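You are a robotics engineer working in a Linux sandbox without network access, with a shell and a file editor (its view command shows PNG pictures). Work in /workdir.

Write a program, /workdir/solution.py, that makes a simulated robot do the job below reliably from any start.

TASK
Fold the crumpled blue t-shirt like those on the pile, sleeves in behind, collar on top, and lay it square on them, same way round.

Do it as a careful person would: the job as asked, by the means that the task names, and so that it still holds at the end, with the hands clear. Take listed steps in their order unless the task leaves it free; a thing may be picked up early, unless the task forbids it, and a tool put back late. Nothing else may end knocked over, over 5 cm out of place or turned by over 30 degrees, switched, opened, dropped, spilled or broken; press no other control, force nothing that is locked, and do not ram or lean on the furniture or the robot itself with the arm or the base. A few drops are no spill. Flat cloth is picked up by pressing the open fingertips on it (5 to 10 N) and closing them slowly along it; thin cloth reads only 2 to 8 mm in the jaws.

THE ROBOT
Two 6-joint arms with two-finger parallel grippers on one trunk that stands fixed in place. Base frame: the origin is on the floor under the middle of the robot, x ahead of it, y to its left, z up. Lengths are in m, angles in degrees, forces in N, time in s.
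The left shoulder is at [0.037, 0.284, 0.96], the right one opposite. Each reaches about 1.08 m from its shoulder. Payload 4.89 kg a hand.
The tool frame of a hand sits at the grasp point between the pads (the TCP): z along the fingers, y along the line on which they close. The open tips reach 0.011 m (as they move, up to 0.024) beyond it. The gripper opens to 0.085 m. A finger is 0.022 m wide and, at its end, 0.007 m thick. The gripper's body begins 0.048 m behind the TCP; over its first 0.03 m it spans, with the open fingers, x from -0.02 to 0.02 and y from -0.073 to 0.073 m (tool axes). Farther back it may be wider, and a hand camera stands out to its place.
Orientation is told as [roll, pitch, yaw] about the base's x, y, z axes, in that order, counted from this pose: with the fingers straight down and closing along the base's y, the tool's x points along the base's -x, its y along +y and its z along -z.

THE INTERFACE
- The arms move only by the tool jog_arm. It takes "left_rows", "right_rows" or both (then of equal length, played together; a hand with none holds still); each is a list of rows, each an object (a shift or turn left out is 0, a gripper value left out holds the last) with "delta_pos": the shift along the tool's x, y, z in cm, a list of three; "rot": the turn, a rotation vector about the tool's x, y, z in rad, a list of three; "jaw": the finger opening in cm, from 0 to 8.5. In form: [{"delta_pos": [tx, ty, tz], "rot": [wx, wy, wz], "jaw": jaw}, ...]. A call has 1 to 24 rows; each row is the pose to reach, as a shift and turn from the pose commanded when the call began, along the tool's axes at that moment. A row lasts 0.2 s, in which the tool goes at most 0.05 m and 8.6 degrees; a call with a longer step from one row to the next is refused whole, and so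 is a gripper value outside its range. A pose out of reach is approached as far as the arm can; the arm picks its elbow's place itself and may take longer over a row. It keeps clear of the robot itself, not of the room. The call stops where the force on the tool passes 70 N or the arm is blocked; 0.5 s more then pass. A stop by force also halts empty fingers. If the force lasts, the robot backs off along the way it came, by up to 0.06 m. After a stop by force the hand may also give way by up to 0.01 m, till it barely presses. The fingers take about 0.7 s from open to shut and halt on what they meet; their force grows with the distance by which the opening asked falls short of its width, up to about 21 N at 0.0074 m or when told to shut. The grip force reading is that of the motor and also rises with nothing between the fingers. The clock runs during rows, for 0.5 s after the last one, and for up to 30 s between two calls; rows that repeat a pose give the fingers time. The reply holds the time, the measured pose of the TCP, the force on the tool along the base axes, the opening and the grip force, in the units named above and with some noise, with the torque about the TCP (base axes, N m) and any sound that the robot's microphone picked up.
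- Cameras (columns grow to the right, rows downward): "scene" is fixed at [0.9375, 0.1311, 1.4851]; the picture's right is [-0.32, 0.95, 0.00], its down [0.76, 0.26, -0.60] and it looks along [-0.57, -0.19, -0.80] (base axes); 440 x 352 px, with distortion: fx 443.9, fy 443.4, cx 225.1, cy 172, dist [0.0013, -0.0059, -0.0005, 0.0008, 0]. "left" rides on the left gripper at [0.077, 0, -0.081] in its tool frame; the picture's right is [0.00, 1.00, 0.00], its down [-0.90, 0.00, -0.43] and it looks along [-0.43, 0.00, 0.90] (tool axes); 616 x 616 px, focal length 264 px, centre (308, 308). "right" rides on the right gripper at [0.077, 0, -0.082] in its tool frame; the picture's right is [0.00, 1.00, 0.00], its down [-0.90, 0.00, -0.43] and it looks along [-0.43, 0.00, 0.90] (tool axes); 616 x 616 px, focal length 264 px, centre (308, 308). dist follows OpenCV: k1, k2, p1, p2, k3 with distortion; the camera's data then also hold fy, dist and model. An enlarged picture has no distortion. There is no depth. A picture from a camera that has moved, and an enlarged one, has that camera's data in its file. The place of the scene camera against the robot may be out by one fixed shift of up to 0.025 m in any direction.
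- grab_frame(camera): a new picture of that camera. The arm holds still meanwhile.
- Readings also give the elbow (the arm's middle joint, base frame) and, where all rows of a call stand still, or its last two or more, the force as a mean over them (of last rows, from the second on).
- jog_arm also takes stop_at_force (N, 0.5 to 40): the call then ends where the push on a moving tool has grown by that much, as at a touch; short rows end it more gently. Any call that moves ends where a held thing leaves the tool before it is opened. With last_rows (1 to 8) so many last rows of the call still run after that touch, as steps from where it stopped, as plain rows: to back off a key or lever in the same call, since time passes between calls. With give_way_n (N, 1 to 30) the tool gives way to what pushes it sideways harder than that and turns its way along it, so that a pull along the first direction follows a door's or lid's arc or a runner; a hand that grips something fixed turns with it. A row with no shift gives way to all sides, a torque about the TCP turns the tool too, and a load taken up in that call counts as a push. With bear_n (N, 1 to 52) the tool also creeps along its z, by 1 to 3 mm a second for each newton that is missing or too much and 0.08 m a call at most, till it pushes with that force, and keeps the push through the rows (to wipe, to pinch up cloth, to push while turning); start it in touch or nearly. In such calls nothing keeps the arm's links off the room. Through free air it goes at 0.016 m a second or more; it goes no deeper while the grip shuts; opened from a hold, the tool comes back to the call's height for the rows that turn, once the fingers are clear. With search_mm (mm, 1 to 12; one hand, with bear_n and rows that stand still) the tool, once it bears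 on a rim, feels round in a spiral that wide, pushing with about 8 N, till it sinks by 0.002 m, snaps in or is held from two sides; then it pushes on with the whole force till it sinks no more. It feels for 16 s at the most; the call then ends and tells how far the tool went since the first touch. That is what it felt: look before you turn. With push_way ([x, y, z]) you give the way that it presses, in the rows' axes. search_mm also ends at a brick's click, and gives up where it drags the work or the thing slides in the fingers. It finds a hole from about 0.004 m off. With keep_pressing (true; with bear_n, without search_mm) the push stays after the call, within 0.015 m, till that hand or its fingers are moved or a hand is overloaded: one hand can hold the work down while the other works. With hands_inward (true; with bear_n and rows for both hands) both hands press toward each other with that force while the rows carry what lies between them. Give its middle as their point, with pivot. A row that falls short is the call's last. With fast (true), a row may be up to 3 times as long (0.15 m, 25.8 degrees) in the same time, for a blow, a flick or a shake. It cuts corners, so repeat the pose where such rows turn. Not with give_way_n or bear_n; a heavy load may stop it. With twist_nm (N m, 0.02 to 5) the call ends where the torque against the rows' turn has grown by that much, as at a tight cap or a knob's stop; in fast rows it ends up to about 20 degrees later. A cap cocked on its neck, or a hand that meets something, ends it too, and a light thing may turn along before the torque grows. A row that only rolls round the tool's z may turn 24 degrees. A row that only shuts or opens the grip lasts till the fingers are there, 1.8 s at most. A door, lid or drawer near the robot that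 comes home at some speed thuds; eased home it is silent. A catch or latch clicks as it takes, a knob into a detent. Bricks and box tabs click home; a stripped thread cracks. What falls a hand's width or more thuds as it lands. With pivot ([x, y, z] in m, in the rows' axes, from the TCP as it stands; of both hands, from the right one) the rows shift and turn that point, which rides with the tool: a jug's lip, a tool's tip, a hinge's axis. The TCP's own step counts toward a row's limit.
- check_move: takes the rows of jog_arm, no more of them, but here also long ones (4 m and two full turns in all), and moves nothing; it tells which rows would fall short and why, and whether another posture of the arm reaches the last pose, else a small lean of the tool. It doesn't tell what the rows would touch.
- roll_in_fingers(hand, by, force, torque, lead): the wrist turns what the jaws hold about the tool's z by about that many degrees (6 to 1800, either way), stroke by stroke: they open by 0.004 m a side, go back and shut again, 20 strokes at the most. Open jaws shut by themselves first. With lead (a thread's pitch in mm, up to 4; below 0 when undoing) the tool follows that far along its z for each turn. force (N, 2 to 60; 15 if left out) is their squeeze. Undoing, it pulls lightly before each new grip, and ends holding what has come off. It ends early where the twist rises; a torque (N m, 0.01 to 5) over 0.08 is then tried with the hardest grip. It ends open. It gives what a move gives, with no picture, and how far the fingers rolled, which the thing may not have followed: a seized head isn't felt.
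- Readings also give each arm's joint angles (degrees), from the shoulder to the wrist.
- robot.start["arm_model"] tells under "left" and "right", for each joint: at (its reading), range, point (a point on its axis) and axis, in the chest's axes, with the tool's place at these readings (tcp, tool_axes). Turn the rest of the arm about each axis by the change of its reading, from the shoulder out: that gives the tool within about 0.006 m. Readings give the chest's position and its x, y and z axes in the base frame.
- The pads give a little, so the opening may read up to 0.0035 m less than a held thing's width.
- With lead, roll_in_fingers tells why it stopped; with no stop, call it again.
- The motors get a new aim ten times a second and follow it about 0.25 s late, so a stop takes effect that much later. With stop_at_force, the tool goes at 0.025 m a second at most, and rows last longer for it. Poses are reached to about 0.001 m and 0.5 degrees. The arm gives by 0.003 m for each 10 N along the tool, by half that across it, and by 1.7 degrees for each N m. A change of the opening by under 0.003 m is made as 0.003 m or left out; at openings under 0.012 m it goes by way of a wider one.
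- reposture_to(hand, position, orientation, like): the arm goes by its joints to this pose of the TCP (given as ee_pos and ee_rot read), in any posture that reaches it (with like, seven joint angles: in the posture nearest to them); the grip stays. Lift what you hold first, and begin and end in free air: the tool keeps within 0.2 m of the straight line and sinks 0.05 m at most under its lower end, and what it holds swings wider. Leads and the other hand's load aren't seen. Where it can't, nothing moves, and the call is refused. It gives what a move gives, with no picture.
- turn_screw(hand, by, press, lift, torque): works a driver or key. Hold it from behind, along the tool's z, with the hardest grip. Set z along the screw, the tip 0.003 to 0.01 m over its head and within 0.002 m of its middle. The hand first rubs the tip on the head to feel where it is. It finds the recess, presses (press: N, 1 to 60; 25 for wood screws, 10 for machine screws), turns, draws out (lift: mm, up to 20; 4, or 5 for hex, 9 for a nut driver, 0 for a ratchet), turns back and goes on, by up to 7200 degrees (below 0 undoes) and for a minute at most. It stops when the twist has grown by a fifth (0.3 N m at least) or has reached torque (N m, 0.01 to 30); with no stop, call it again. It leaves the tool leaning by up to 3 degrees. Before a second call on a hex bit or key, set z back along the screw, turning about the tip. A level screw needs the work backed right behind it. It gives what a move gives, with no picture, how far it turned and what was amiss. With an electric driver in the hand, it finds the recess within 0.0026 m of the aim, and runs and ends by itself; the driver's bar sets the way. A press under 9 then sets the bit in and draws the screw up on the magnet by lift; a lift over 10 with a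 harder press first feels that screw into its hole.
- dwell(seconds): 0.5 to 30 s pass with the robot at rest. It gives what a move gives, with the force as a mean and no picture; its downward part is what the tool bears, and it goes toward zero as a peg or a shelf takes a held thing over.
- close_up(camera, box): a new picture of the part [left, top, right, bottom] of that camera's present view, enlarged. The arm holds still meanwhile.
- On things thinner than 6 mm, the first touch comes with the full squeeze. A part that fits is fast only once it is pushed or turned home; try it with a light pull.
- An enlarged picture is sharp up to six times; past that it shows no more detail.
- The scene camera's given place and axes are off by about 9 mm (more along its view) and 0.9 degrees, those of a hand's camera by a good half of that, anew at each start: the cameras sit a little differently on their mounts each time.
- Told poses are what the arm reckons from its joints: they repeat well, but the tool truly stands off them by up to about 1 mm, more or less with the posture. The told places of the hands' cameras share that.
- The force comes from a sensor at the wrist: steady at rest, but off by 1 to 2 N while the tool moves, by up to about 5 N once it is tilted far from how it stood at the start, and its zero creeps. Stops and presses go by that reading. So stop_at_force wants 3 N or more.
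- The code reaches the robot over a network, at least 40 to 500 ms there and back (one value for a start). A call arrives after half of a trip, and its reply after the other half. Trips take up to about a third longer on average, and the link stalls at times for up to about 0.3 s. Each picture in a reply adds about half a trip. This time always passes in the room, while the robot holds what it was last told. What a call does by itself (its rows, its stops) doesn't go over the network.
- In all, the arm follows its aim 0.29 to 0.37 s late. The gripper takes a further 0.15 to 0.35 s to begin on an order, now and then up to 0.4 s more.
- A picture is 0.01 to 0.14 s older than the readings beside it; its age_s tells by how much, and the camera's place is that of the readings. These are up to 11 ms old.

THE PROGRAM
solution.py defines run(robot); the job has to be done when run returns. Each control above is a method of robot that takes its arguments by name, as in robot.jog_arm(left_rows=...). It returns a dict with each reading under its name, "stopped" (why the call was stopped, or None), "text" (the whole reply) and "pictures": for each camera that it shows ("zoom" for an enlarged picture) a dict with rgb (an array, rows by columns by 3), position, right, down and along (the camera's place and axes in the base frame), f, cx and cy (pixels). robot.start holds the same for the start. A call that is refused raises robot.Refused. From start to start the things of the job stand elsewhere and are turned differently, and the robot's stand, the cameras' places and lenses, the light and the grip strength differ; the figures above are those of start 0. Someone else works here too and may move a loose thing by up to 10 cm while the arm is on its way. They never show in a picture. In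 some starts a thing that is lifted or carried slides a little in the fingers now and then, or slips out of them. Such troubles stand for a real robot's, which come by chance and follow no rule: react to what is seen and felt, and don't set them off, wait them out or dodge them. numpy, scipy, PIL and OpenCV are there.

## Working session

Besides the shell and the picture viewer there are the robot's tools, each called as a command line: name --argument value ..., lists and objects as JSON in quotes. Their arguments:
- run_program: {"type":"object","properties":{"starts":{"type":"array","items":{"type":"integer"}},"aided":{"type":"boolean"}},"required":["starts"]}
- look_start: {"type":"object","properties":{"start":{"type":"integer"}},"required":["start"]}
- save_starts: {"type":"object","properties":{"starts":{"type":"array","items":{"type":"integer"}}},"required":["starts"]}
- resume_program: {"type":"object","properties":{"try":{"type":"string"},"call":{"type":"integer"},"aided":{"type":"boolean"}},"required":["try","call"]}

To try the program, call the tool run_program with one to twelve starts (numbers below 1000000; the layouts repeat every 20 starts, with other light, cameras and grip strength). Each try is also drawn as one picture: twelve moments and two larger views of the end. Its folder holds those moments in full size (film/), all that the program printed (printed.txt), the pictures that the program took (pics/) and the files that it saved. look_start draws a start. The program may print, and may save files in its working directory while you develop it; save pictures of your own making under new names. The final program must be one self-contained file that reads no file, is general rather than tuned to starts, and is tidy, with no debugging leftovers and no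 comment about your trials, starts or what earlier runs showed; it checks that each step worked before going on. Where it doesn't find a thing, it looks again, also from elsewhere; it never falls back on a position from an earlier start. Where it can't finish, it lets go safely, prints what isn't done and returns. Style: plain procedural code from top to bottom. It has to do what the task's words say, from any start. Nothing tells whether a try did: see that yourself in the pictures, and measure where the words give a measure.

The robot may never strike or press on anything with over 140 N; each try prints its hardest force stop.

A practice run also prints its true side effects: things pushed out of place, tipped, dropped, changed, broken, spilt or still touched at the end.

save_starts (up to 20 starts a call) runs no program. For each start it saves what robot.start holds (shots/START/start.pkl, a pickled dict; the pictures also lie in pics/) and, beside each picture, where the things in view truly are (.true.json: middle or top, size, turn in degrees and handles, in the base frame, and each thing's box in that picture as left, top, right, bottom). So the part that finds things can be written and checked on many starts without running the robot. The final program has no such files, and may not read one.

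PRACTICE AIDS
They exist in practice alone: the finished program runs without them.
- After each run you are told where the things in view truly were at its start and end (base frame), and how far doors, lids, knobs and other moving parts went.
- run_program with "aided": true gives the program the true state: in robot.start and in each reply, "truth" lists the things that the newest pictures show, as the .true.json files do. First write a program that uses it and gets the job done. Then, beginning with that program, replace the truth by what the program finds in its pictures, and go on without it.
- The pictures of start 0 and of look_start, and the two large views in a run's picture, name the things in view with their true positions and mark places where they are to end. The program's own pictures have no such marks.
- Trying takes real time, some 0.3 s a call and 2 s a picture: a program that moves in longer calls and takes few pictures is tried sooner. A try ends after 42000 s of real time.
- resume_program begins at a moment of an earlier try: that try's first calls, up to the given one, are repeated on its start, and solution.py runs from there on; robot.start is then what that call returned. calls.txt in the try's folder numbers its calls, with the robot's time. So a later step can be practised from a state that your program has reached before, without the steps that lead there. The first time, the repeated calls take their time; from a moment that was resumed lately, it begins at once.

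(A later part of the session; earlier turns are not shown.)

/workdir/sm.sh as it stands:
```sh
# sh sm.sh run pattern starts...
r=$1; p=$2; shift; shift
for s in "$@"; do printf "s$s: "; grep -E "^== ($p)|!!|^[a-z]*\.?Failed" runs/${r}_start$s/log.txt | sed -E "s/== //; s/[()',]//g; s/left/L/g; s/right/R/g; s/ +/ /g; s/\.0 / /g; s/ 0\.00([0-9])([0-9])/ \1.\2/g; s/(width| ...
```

```bash
cd /workdir && cat mock.py pk.py pv.py pv2.py mont.py; sed -n '/^def lay_front/,$p' src/c_steps_013.py
```

```text
"""Kinematic stand-in for the robot: checks row limits, reach and clearances, draws flat polygons."""
import numpy as np, cv2, pickle, sys, os, importlib.util, time
from scipy.spatial.transform import Rotation as Rot
import kin
def aimof(f):
    y=np.arctan2(f[1,1],f[0,1])-np.pi/2
    return '(%d,%d)'%(round((np.degrees(y)+180)%360-180),round(np.degrees(np.arctan2(f[0,2]*np.cos(y)+f[1,2]*np.sin(y),-f[2,2]))))
class Refused(Exception): pass
class Mock:
    Refused=Refused
    def __init__(s,i=0,scene=None,verbose=True):
        s.start=pickle.load(open(f'/workdir/shots/{i}/start.pkl','rb'))
        s.p={h:np.array(s.start[h+'_ee_pos']) for h in ('left','right')}
        s.R={h:kin.rpy(*s.start[h+'_ee_rot']) for h in s.p}
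        s.w={h:0.085 for h in s.p}; s.t=0; s.n=0; s.scene=scene; s.verbose=verbose; s.truth=None; s.j={}; s.cpu=time.process_time(); s.think=0
    def reply(s,stopped=None):
        r={'stopped':stopped,'text':'','time_s':round(s.t,1),'pictures':{}}
        for h in s.p:
            r[h+'_ee_pos']=s.p[h].round(4).tolist()
            r[h+'_ee_rot']=Rot.from_matrix(s.R[h]@kin.DOWN).as_euler('xyz',degrees=True).round(1).tolist()
            r[h+'_force']=[0,0,0]; r[h+'_gripper_width']=s.w[h]; r[h+'_gripper_force']=20
        if s.truth: r['truth']=s.truth(s)
        s.cpu=time.process_time()
        return r
    def jog_arm(s,left_rows=None,right_rows=None,fast=False,stop_at_force=None,**kw):
        s.think+=time.process_time()-s.cpu
        s.n+=1; rows={h:r for h,r in (('left',left_rows),('right',right_rows)) if r}
        n={len(r) for r in rows.values()}; assert len(n)==1; n=n.pop(); assert 1<=n<=24
        if stop_at_force==3: n=int(n*0.55+0.5)
        p0,R0=dict(s.p),dict(s.R); worst={}; k=3 if fast else 1
        def w(name,v,i):
            if name not in worst or v<worst[name][0]: worst[name]=(v,i)
        for i in range(n):
            for h,r in rows.items():
                p=p0[h]+R0[h]@np.array(r[i].get('delta_pos',[0,0,0]))/100; R=R0[h]@Rot.from_rotvec(r[i].get('rot',[0,0,0])).as_matrix()
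                if np.linalg.norm(p-s.p[h])>0.05*k or np.degrees(Rot.from_matrix(R@s.R[h].T).magnitude())>8.6*k: raise Refused(f'row {i} too far')
                s.p[h],s.R[h]=p,R
                if 'jaw' in r[i]: assert 0<=r[i]['jaw']<=8.5; s.w[h]=max(0.003,r[i]['jaw']/100)
            K={h:kin.ik(h,s.p[h],s.R[h]) for h in s.p}
            for h in rows:
                q=K[h]
                if q is None: w(h+' inner',-1,i); continue
                w(h+' reach',0.816-q['L']+0.012,i)
                if 'caps' not in q: continue
                w(h+' panel',kin.panel(q),i); w(h+' table',kin.table(q)+0.01,i)
                w(h+' stand',kin.boxdist(q['caps'][2:6],np.array([-0.2,-0.6,0]),np.array([0.17,0.6,0.8]))-0.02,i)
                w(h+' sing',(q['sing']-0.2)/4,i); w(h+' j7',(175-abs(q['j'][6]))/300,i); w(h+' j4',(164-q['j'][3])/300,i)
                if h in s.j: w(h+' jump',(45*k-abs(q['j']-s.j[h]).max())/300,i)
                s.j[h]=q['j']
            if all(q and 'caps' in q for q in K.values()): w('arms',kin.armdist(K['left'],K['right'])-0.01,i)
        s.t+=0.2*n+0.9+(1.2 if n==1 else 0)+(0.8 if stop_at_force else 0)
        bad={a:(round(float(v),3),i) for a,(v,i) in worst.items() if v<0.014}
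        if s.verbose or bad: print(s.n,'t=%.0f'%s.t,n,*[f'{h[0]}{s.p[h].round(2)}{aimof(s.R[h])}' for h in rows],'BAD '+str(bad) if bad else '')
        return s.reply('as much as was asked' if stop_at_force else None)
    def dwell(s,seconds): s.n+=1; s.t+=seconds; return s.reply()
    def picture(s,camera,box=None):
        s.n+=1; s.t+=0.4
        if camera=='scene': return {'pictures':{'scene':s.start['pictures']['scene']},'text':'','stopped':None}
        R=s.R[camera]; pic={'position':s.p[camera]+R@[0.077,0,-0.081],'right':R@[0,1,0],'down':R@[-0.9025,0,-0.4307],'along':R@[-0.4307,0,0.9025],'f':263.7,'cx':308.,'cy':308.}
        if box is not None:
            z=616/max(box[2]-box[0],box[3]-box[1]); pic.update(f=263.7*z,cx=(308-box[0])*z,cy=(308-box[1])*z)
        u,v=np.meshgrid(np.arange(616),np.arange(616))
        d=pic['along']+((u-pic['cx'])/pic['f'])[...,None]*pic['right']+((v-pic['cy'])/pic['f'])[...,None]*pic['down']
        im=np.zeros((616,616,3),'u1'); im[:]=(150,145,130)
        def paint(poly,z,col):
            t=(z-pic['position'][2])/d[...,2]; P=pic['position'][:2]+d[...,:2]*t[...,None]
            m=np.zeros((1400,1600),'u1'); cv2.fillPoly(m,[((np.array(poly)[:,::-1]+[0.4,0])*1000).astype('i4')],1)
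            k=cv2.remap(m,((P[...,1]+0.4)*1000).astype('f4'),(P[...,0]*1000).astype('f4'),cv2.INTER_NEAREST)
            im[(k>0)&(t>0)]=col
        paint([(0.41,-0.2),(1.21,-0.2),(1.21,1),(0.41,1)],0.74,(90,120,97))
        for item in s.scene(s): paint(*item)
        pic['rgb']=im; s.cpu=time.process_time()
        return {'pictures':{'zoom' if box is not None else camera:pic},'text':'','stopped':None}
    def grab_frame(s,camera): return s.picture(camera)
    def close_up(s,camera,box): return s.picture(camera,box)
    def check_move(s,**kw): return {'text':''}
BLUE=(60,78,105)
def load(path='/workdir/solution.py'):
    os.makedirs('/tmp/mock',exist_ok=True); os.chdir('/tmp/mock')
    if os.path.exists('log.txt'): os.remove('log.txt')
    spec=importlib.util.spec_from_file_location('sol',path); m=importlib.util.module_from_spec(spec); spec.loader.exec_module(m); return m
"""python3 pk.py run mark nth starts... : the picture taken last before the nth such mark"""
import sys,glob
def pick(run,mark,nth,s):
    d=f'runs/{run}_start{s}'
    pics=[p for p in sorted(glob.glob(d+'/pics/*.png')) if '/000_' not in p and 'zoom' not in p]
    k=0;hits=[]
    for l in open(d+'/log.txt'):
        if l.startswith('== picture'): k+=1
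        elif l.startswith('== '+mark): hits.append(k-1)
    try: return pics[hits[nth]]
    except IndexError: return ''
if __name__=='__main__':
    print(' '.join(pick(sys.argv[1],sys.argv[2],int(sys.argv[3]),s) for s in sys.argv[4:]))
"""python3 pv.py out cols height z y0 y1 files... : plan views with a y range"""
import sys, plan, mont
a=sys.argv
mont.mont([plan.view(f,float(a[4]),0.33,1.13,float(a[5]),float(a[6])) for f in a[7:]],a[1],int(a[2]),int(a[3]))
"""python3 pv2.py out cols height z x0 x1 y0 y1 files..."""
import sys, plan, mont
a=sys.argv
mont.mont([plan.view(f,float(a[4]),*map(float,a[5:9]),s=0.0012) for f in a[9:]],a[1],int(a[2]),int(a[3]))
import sys,cv2,numpy as np,glob
def mont(files,out,cols=4,h=400,rot=False,label=True):
    ims=[]
    for f in files:
        m=cv2.imread(f) if isinstance(f,str) else f
        if rot: m=m[::-1,::-1].copy()
        m=cv2.resize(m,(int(m.shape[1]*h/m.shape[0]),h),interpolation=cv2.INTER_AREA)
        if label and isinstance(f,str): cv2.putText(m,f.replace('runs/','').replace('pics/','').replace('start','s')[:-4],(3,14),0,0.45,(0,255,255),1)
        ims.append(m)
    w=max(m.shape[1] for m in ims)
    ims=[cv2.copyMakeBorder(m,0,0,0,w-m.shape[1],0) for m in ims]
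    while len(ims)%cols: ims.append(np.zeros_like(ims[0]))
    cv2.imwrite(out,np.vstack([np.hstack(ims[i:i+cols]) for i in range(0,len(ims),cols)]),[cv2.IMWRITE_JPEG_QUALITY,88])
if __name__=='__main__':
    mont(sys.argv[4:],sys.argv[1],int(sys.argv[2]),abs(int(sys.argv[3])),int(sys.argv[3])<0)
def lay_front():
    """Hang the shirt by its shoulders before the table and draw it over the edge, face up."""
    like = {'left': (40, 0), 'right': (10, 40)}
    turn = [{'left': (0.88, 0.03, 1.08), 'right': (0.57, 0.07, 1.08)}, {'left': (0.8, 0.3, 1.38), 'right': (0.55, 0.1, 1.38)}]
    follow(turn + [across(-0.12, 1.4, 0.33), across(-0.25, 1.33, 0.33)], speed=0.3, like=like)
    span = stretch(0.45) - 0.01
    follow([across(-0.24, 1.12, span), across(-0.05, 0.92, span), across(0.155, 0.82, span)], like=like)
    release(*HANDS)
    rest_right()


def read_print(white):
    labels = [label for label in prints(white) if label['width'] > 0.08]
    if not labels:
        raise Failed('the print does not show')
    label = labels[0]
    mark('front', np.round(label['frame'][0], 3), label['frame'][1], {k: round(label[k], 3) for k in ('width', 'height', 'skew')})
    if abs(label['frame'][1]) > 30:
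        raise Failed('the shirt lies askew')
    return label


def find_front(over, level):
    """The map of the cloth and the shirt's print, seen from above."""
    cloth, white = survey(view_from(over, level + 0.5), level)
    return cloth, read_print(white)


CROSS, FOLD = -0.076, 0.132


def take_cross():
    """Take both ends of the cross fold."""
    cloth, label = find_front(spot(state['pile'], -0.02, -0.05), PILE_TOP)
    frame = label['frame']
    right = min(0.2, edge_along(cloth, spot(frame, CROSS, -0.08), way(frame[1] - 90)) + 0.08 - 0.02)
    left = min(0.19, PILE_HALF[1] - 0.018 - local(state['pile'], frame[0])[1])
    mark('sides', left, right)
    pinch({'left': (spot(frame, CROSS, left), frame[1] + 90, -90), 'right': (spot(frame, CROSS, -right), frame[1] + 90, 70)}, depth=0.005)
    return {'left': left, 'right': -right}


def lay_cross(sides):
    """Hang the shirt by its cross fold and lay it on the pile, over its own lower part."""
    pile, like = state['pile'], {'left': (-90, 0), 'right': (50, 40)}
    near = -PILE_HALF[0] + 0.018

    def places(u, z, slack=0.0):
        return {hand: at(spot(pile, near + u, side - np.sign(side) * slack - 0.09), PILE_TOP + z) for hand, side in sides.items()}

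    follow([places(0.1, 0.15, 0.01), places(0.2, 0.39, 0.02)], like=like)
    span = stretch(sides['left'] - sides['right'] + 0.05) - 0.008
    sides = {'left': sides['left'], 'right': sides['left'] - span}
    aims = pinch_aims({hand: (p, like[hand][0], like[hand][0]) for hand, p in places(0, 0.04).items()})
    follow([places(0.37, 0.39), places(0.37, 0.335), places(0.05, 0.04), set_down(places(0.0, 0.016), aims)], speed=0.18, ends=aims, like=like)
    release(*HANDS)
    rest_right()


def fold_sides(v):
    """Hang the shirt by its left fold line and lay it on the pile over its right side, both sleeves behind."""
    pile = state['pile']
    label = find_front(spot(pile, -0.07, -0.03), PILE_TOP + 0.008)[1]
    frame = label['frame'][0], (label['frame'][1] + pile[1]) / 2
    stations = {'left': 0.178, 'right': max(CROSS + 0.018, local(frame, spot(pile, -PILE_HALF[0] + 0.022, 0.04))[0])}
    pinch({'left': (spot(frame, stations['left'], FOLD), frame[1], -170), 'right': (spot(frame, stations['right'], FOLD), frame[1], 10)},
          opening=(3.5, 5)[v % 2], press=(0.0015, 0.003, 0.005)[v % 3], depth=0.012)
    like = {'left': aim_of('left'), 'right': (50, 50)}

    def places(side, z):
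        return {hand: at(spot(pile, u - CROSS - PILE_HALF[0] + 0.003 + 0.04 * z, side), PILE_TOP + z) for hand, u in stations.items()}

    follow([places(0.0, 0.2), places(-0.04, 0.5)], like=like)
    span = stretch(stations['left'] - stations['right'] + 0.03) - 0.004
    stations['right'] = stations['left'] - span
    look('scene')
    turn = 2 * FOLD + 0.015
    follow([places(0.07, 0.51), places(0.01, 0.47), places(-FOLD - 0.06, turn), places(-FOLD + 0.01, turn)], speed=0.16, like=like)
    look('scene')
    aims = pinch_aims({hand: (p, aim_of(hand)[0], aim_of(hand)[0]) for hand, p in places(FOLD, 0.05).items()})
    follow([set_down(places(FOLD - 0.06, 0.05), aims), set_down(places(FOLD, 0.025), aims)], speed=0.16, ends=aims, like=like)
    release(*HANDS)
    rest_right()


def find_stack():
    frame = find_front(state['pile'][0], PILE_TOP + 0.02)[1]['frame']
    note_pile((spot(frame, MIDDLE, 0), frame[1]))
```

View /workdir/start0/pics/000_scene.png

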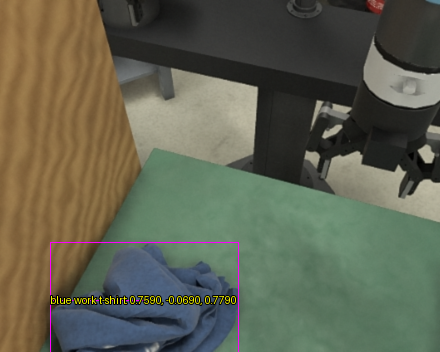

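View /workdir/runs/014_start2/film.png

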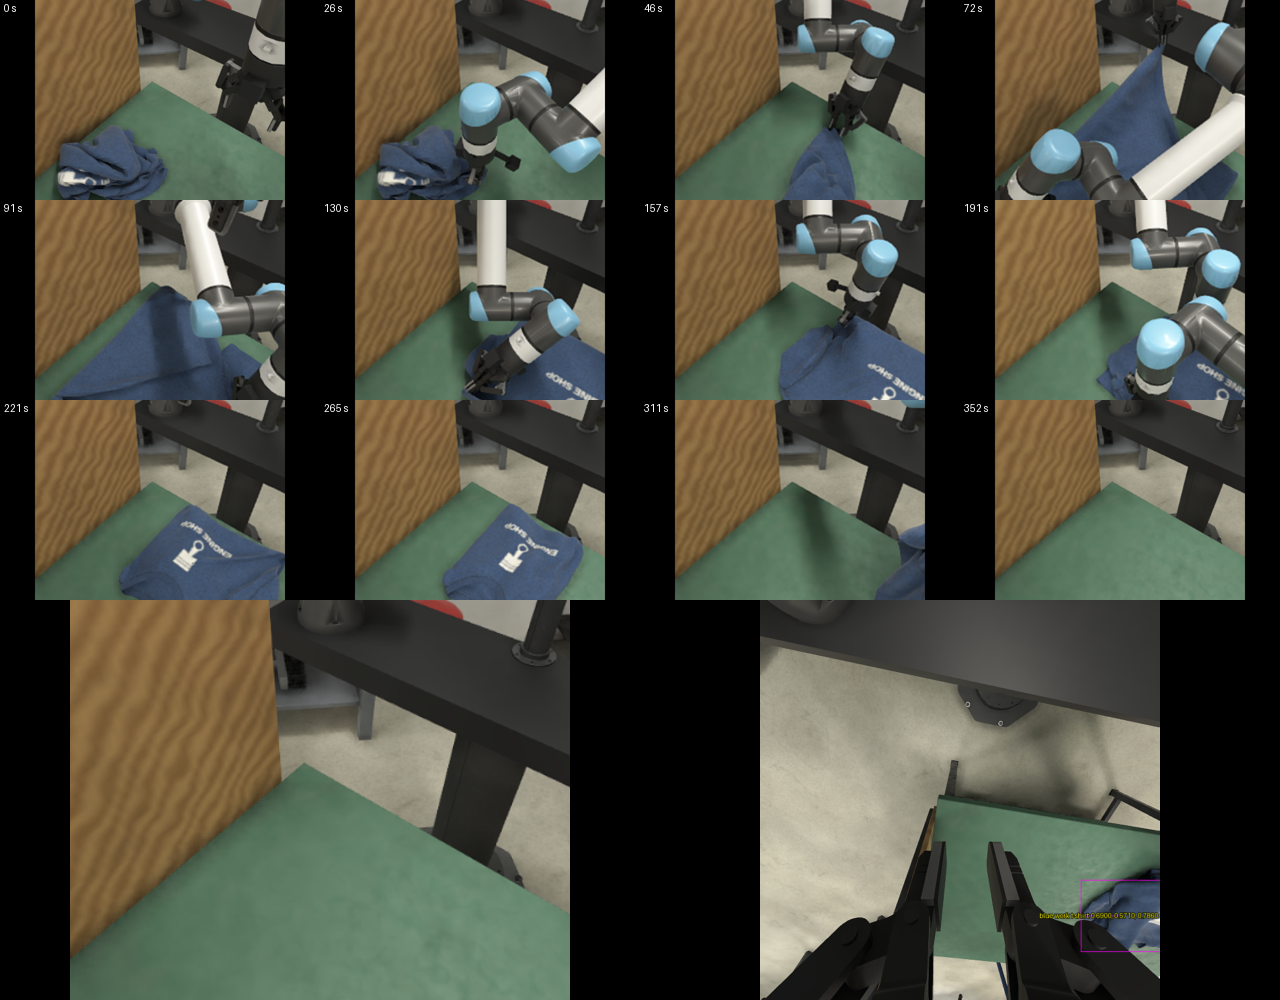

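```bash
cd /workdir && f=""; for s in 2 5 8 11; do for n in 0 1 2 3; do f="$f $(python3 pk.py 014 front $n $s)"; done; done; python3 pv2.py v/a.jpg 4 380 0.745 0.38 0.98 -0.15 0.65 $f; sh sm.sh 014 'grip|span|front|sides' 2 5 8 11
```

```text
s2: grip L 2.9 39.6 4.1;grip R 2.9 40.8 7.7;span 0.755 l3:0.037 r1:0.029;grip R 2.3 40.5 4.0;grip L 3.6 9.8 3.4;grip L 2.9 31.3 3.5;span 0.42 l3:0.200 r2:0.162;front [0.542 0.261] -1.5 {0.167 0.122 0.003};sides [ 0.212 -0.21 ];grip L 5.7 5.7 5.4 R 3.9 5.8 6.6;grip L 2.1 40.7 0.2 R 2.9 40.9 0.7;span 0.454 l3:0.255 r2:0.246;front [0.522 0.294] 1 {0.18 0.124 -0.003};grip L 4.7 11 7.8 R 3.1 40.9 8.1;grip L 3.6 41 1.6 R 3.1 40.6 8.3;front [0.518 0.082] -2 {0.172 0.127 0.007};grip L 6.8 17.6 8 R 4.7 5.7 8.2;grip L 6.8 17.4 8 R 2.9 40.8 1.3;front [0.518 0.097] 0 {0.172 0.124 0.006};front [0.519 0.097] 1 {0.173 0.123 0.004};sides [ 0.136 -0.103];grip L 5.2 39.9 6.9 R 7.3 19.5 6.7;span 0.26 l3:0.241 r2:0.276;front [0.478 0.387] 0 {0.174 0.122 0.006};

s5: grip L 2.9 26.7 5.1;grip R 6.4 3.2 6.5;grip R 3.5 8.4 1.5;grip R 3.2 26.4 0.1;span 0.753 l3:0.041 r1:0.030;grip R 2.4 26.7 3.3;grip L 6.1 4.3 3.1;grip L 3.2 7.8 3.7;grip L 2.4 25.1 3.8;span 0.428 l3:0.185 r2:0.159;front [0.536 0.26 ] 0.5 {0.176 0.122 0.003};sides [ 0.212 -0.212];grip L 0.8 26.5 4.8 R 0 15.5 5.4;grip L 0.8 26.7 5.3 R 0 21.6 2.2;grip R 5.1 6.2 10.2;grip R 3.2 7.9 1.2;grip R 2.4 24 1.1;span 0.464 l3:0.251 r2:0.244;front [0.52 0.29] 0 {0.184 0.122 -0.0};grip L 8.3 12.4 14.4 R 8.8 9.8 16.5;grip L 6.4 26.8 0.7 R 5.1 26.6 1.3;front [0.519 0.088] 0 {0.18 0.125 0.0};grip L 6.7 12.9 11.6 R 6.4 9.6 16.1;grip L 6.4 16.3 1.9 R 4.8 26.9 1.7;grip L 6.4 13.3 3.8 R 4.8 26.6 2.0;front [0.517 0.102] 0 {0.18 0.121 -0.006};front [0.518 0.102] 0.5 {0.181 0.122 -0.006};sides [ 0.122 -0.115];grip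 L 5.1 2.6 7 R 5.6 3.6 8.7;grip L 2.9 11.7 0.5 R 2.4 10.2 1.7;grip L 2.9 18.3 1.2 R 2.4 22.5 2.3;span 0.263 l3:0.309 r2:0.319; !! the R forearm leant on something up to 65 N ; !! stops so far 1; !! stopped: stopped in row 7 R hand: the arm was blocked; the commanded pose is now the measured one;

s8: grip L 2.8 38.4 5.1;grip R 0.002 38.1 4.6;span 0.752 l3:0.033 r1:0.051;grip R 0.002 37.8 3.6;grip L 5.6 4.8 3.0;grip L 3.1 14.6 3.1;grip L 2.5 22.9 2.6;span 0.419 l3:0.206 r2:0.162;front [0.559 0.304] 1 {0.176 0.122 0.009};sides [ 0.174 -0.212];grip L 0 21.1 5.8 R 1.7 38.3 5.1;grip L 0.002 37.9 7.9;span 0.425 l3:0.240 r2:0.251;front [0.502 0.302] 0 {0.18 0.119 0.004};grip L 8.4 20.8 15.5 R 7.6 6.4 15.6;grip L 8.4 20.3 16 R 3.6 37.6 2.0;front [0.524 0.087] -1.5 {0.179 0.122 0.006};grip L 6.7 38.1 11.7 R 5.9 6.1 15.3;grip L 6.7 37.6 11.9 R 3.9 11 0.3;grip L 6.7 38.1 12.2 R 3.6 28.6 0.6;front [0.528 0.106] 1.5 {0.181 0.118 0.002};front [0.528 0.106] 2 {0.18 0.118 0.001};sides [ 0.125 -0.114];grip L 4.8 5.1 14.5 R 7.6 4.8 11.2;grip L 2.5 16.8 0.3 R 3.6 6.3 1.8;grip L 2.5 30.3 0.4 R 2.8 29.8 1.3;span 0.256 l3:0.287 r2:0.262;front [0.473 0.404] 0.5 {0.18 0.116 0.002};

s11: grip L 5.5 2.4 4.6;grip L 2.5 13.4 0.8;grip L 2.5 21.2 1.3;grip R 4.7 3.9 6.0;grip R 3.2 25.7 -1.2;span 0.725 l3:0.043 r1:0.071;grip R 2.5 25.7 2.2;grip L 2.5 25.1 3.1;span 0.438 l3:0.198 r2:0.131;front [0.566 0.284] 0 {0.18 0.118 -0.006};sides [ 0.189 -0.212];grip L 0.002 25.2 5 R 2.5 26.1 4.3;span 0.437 l3:0.248 r2:0.221;front [0.506 0.294] 0 {0.184 0.114 -0.002};grip L 0.008 25.7 22.4 R 8.5 7.2 26.1;grip L 0.008 26.2 23.1 R 4.7 25.3 1.9;front [0.524 0.086] -2.5 {0.184 0.123 0.002};grip L 8.8 25.9 23.7 R 8.5 7.2 23.2;grip L 8.8 26 24.3 R 5.5 4 2.1;grip L 8.8 26 24.5 R 4.5 15.8 2.1;front [0.521 0.113] -0.5 {0.182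 0.125 -0.002};front [0.524 0.115] -0.5 {0.182 0.126 -0.002};sides [ 0.11 -0.127];grip L 7.3 3.6 13.3 R 0.004 26.1 11.3;grip L 4.5 7.1 1.6 R 0.004 25.9 11.6;grip L 0.004 15.4 1.3 R 0.004 25.6 11.3;span 0.252 l3:0.282 r2:0.262;front [0.471 0.405] 3.5 {0.174 0.119 0.006};
```

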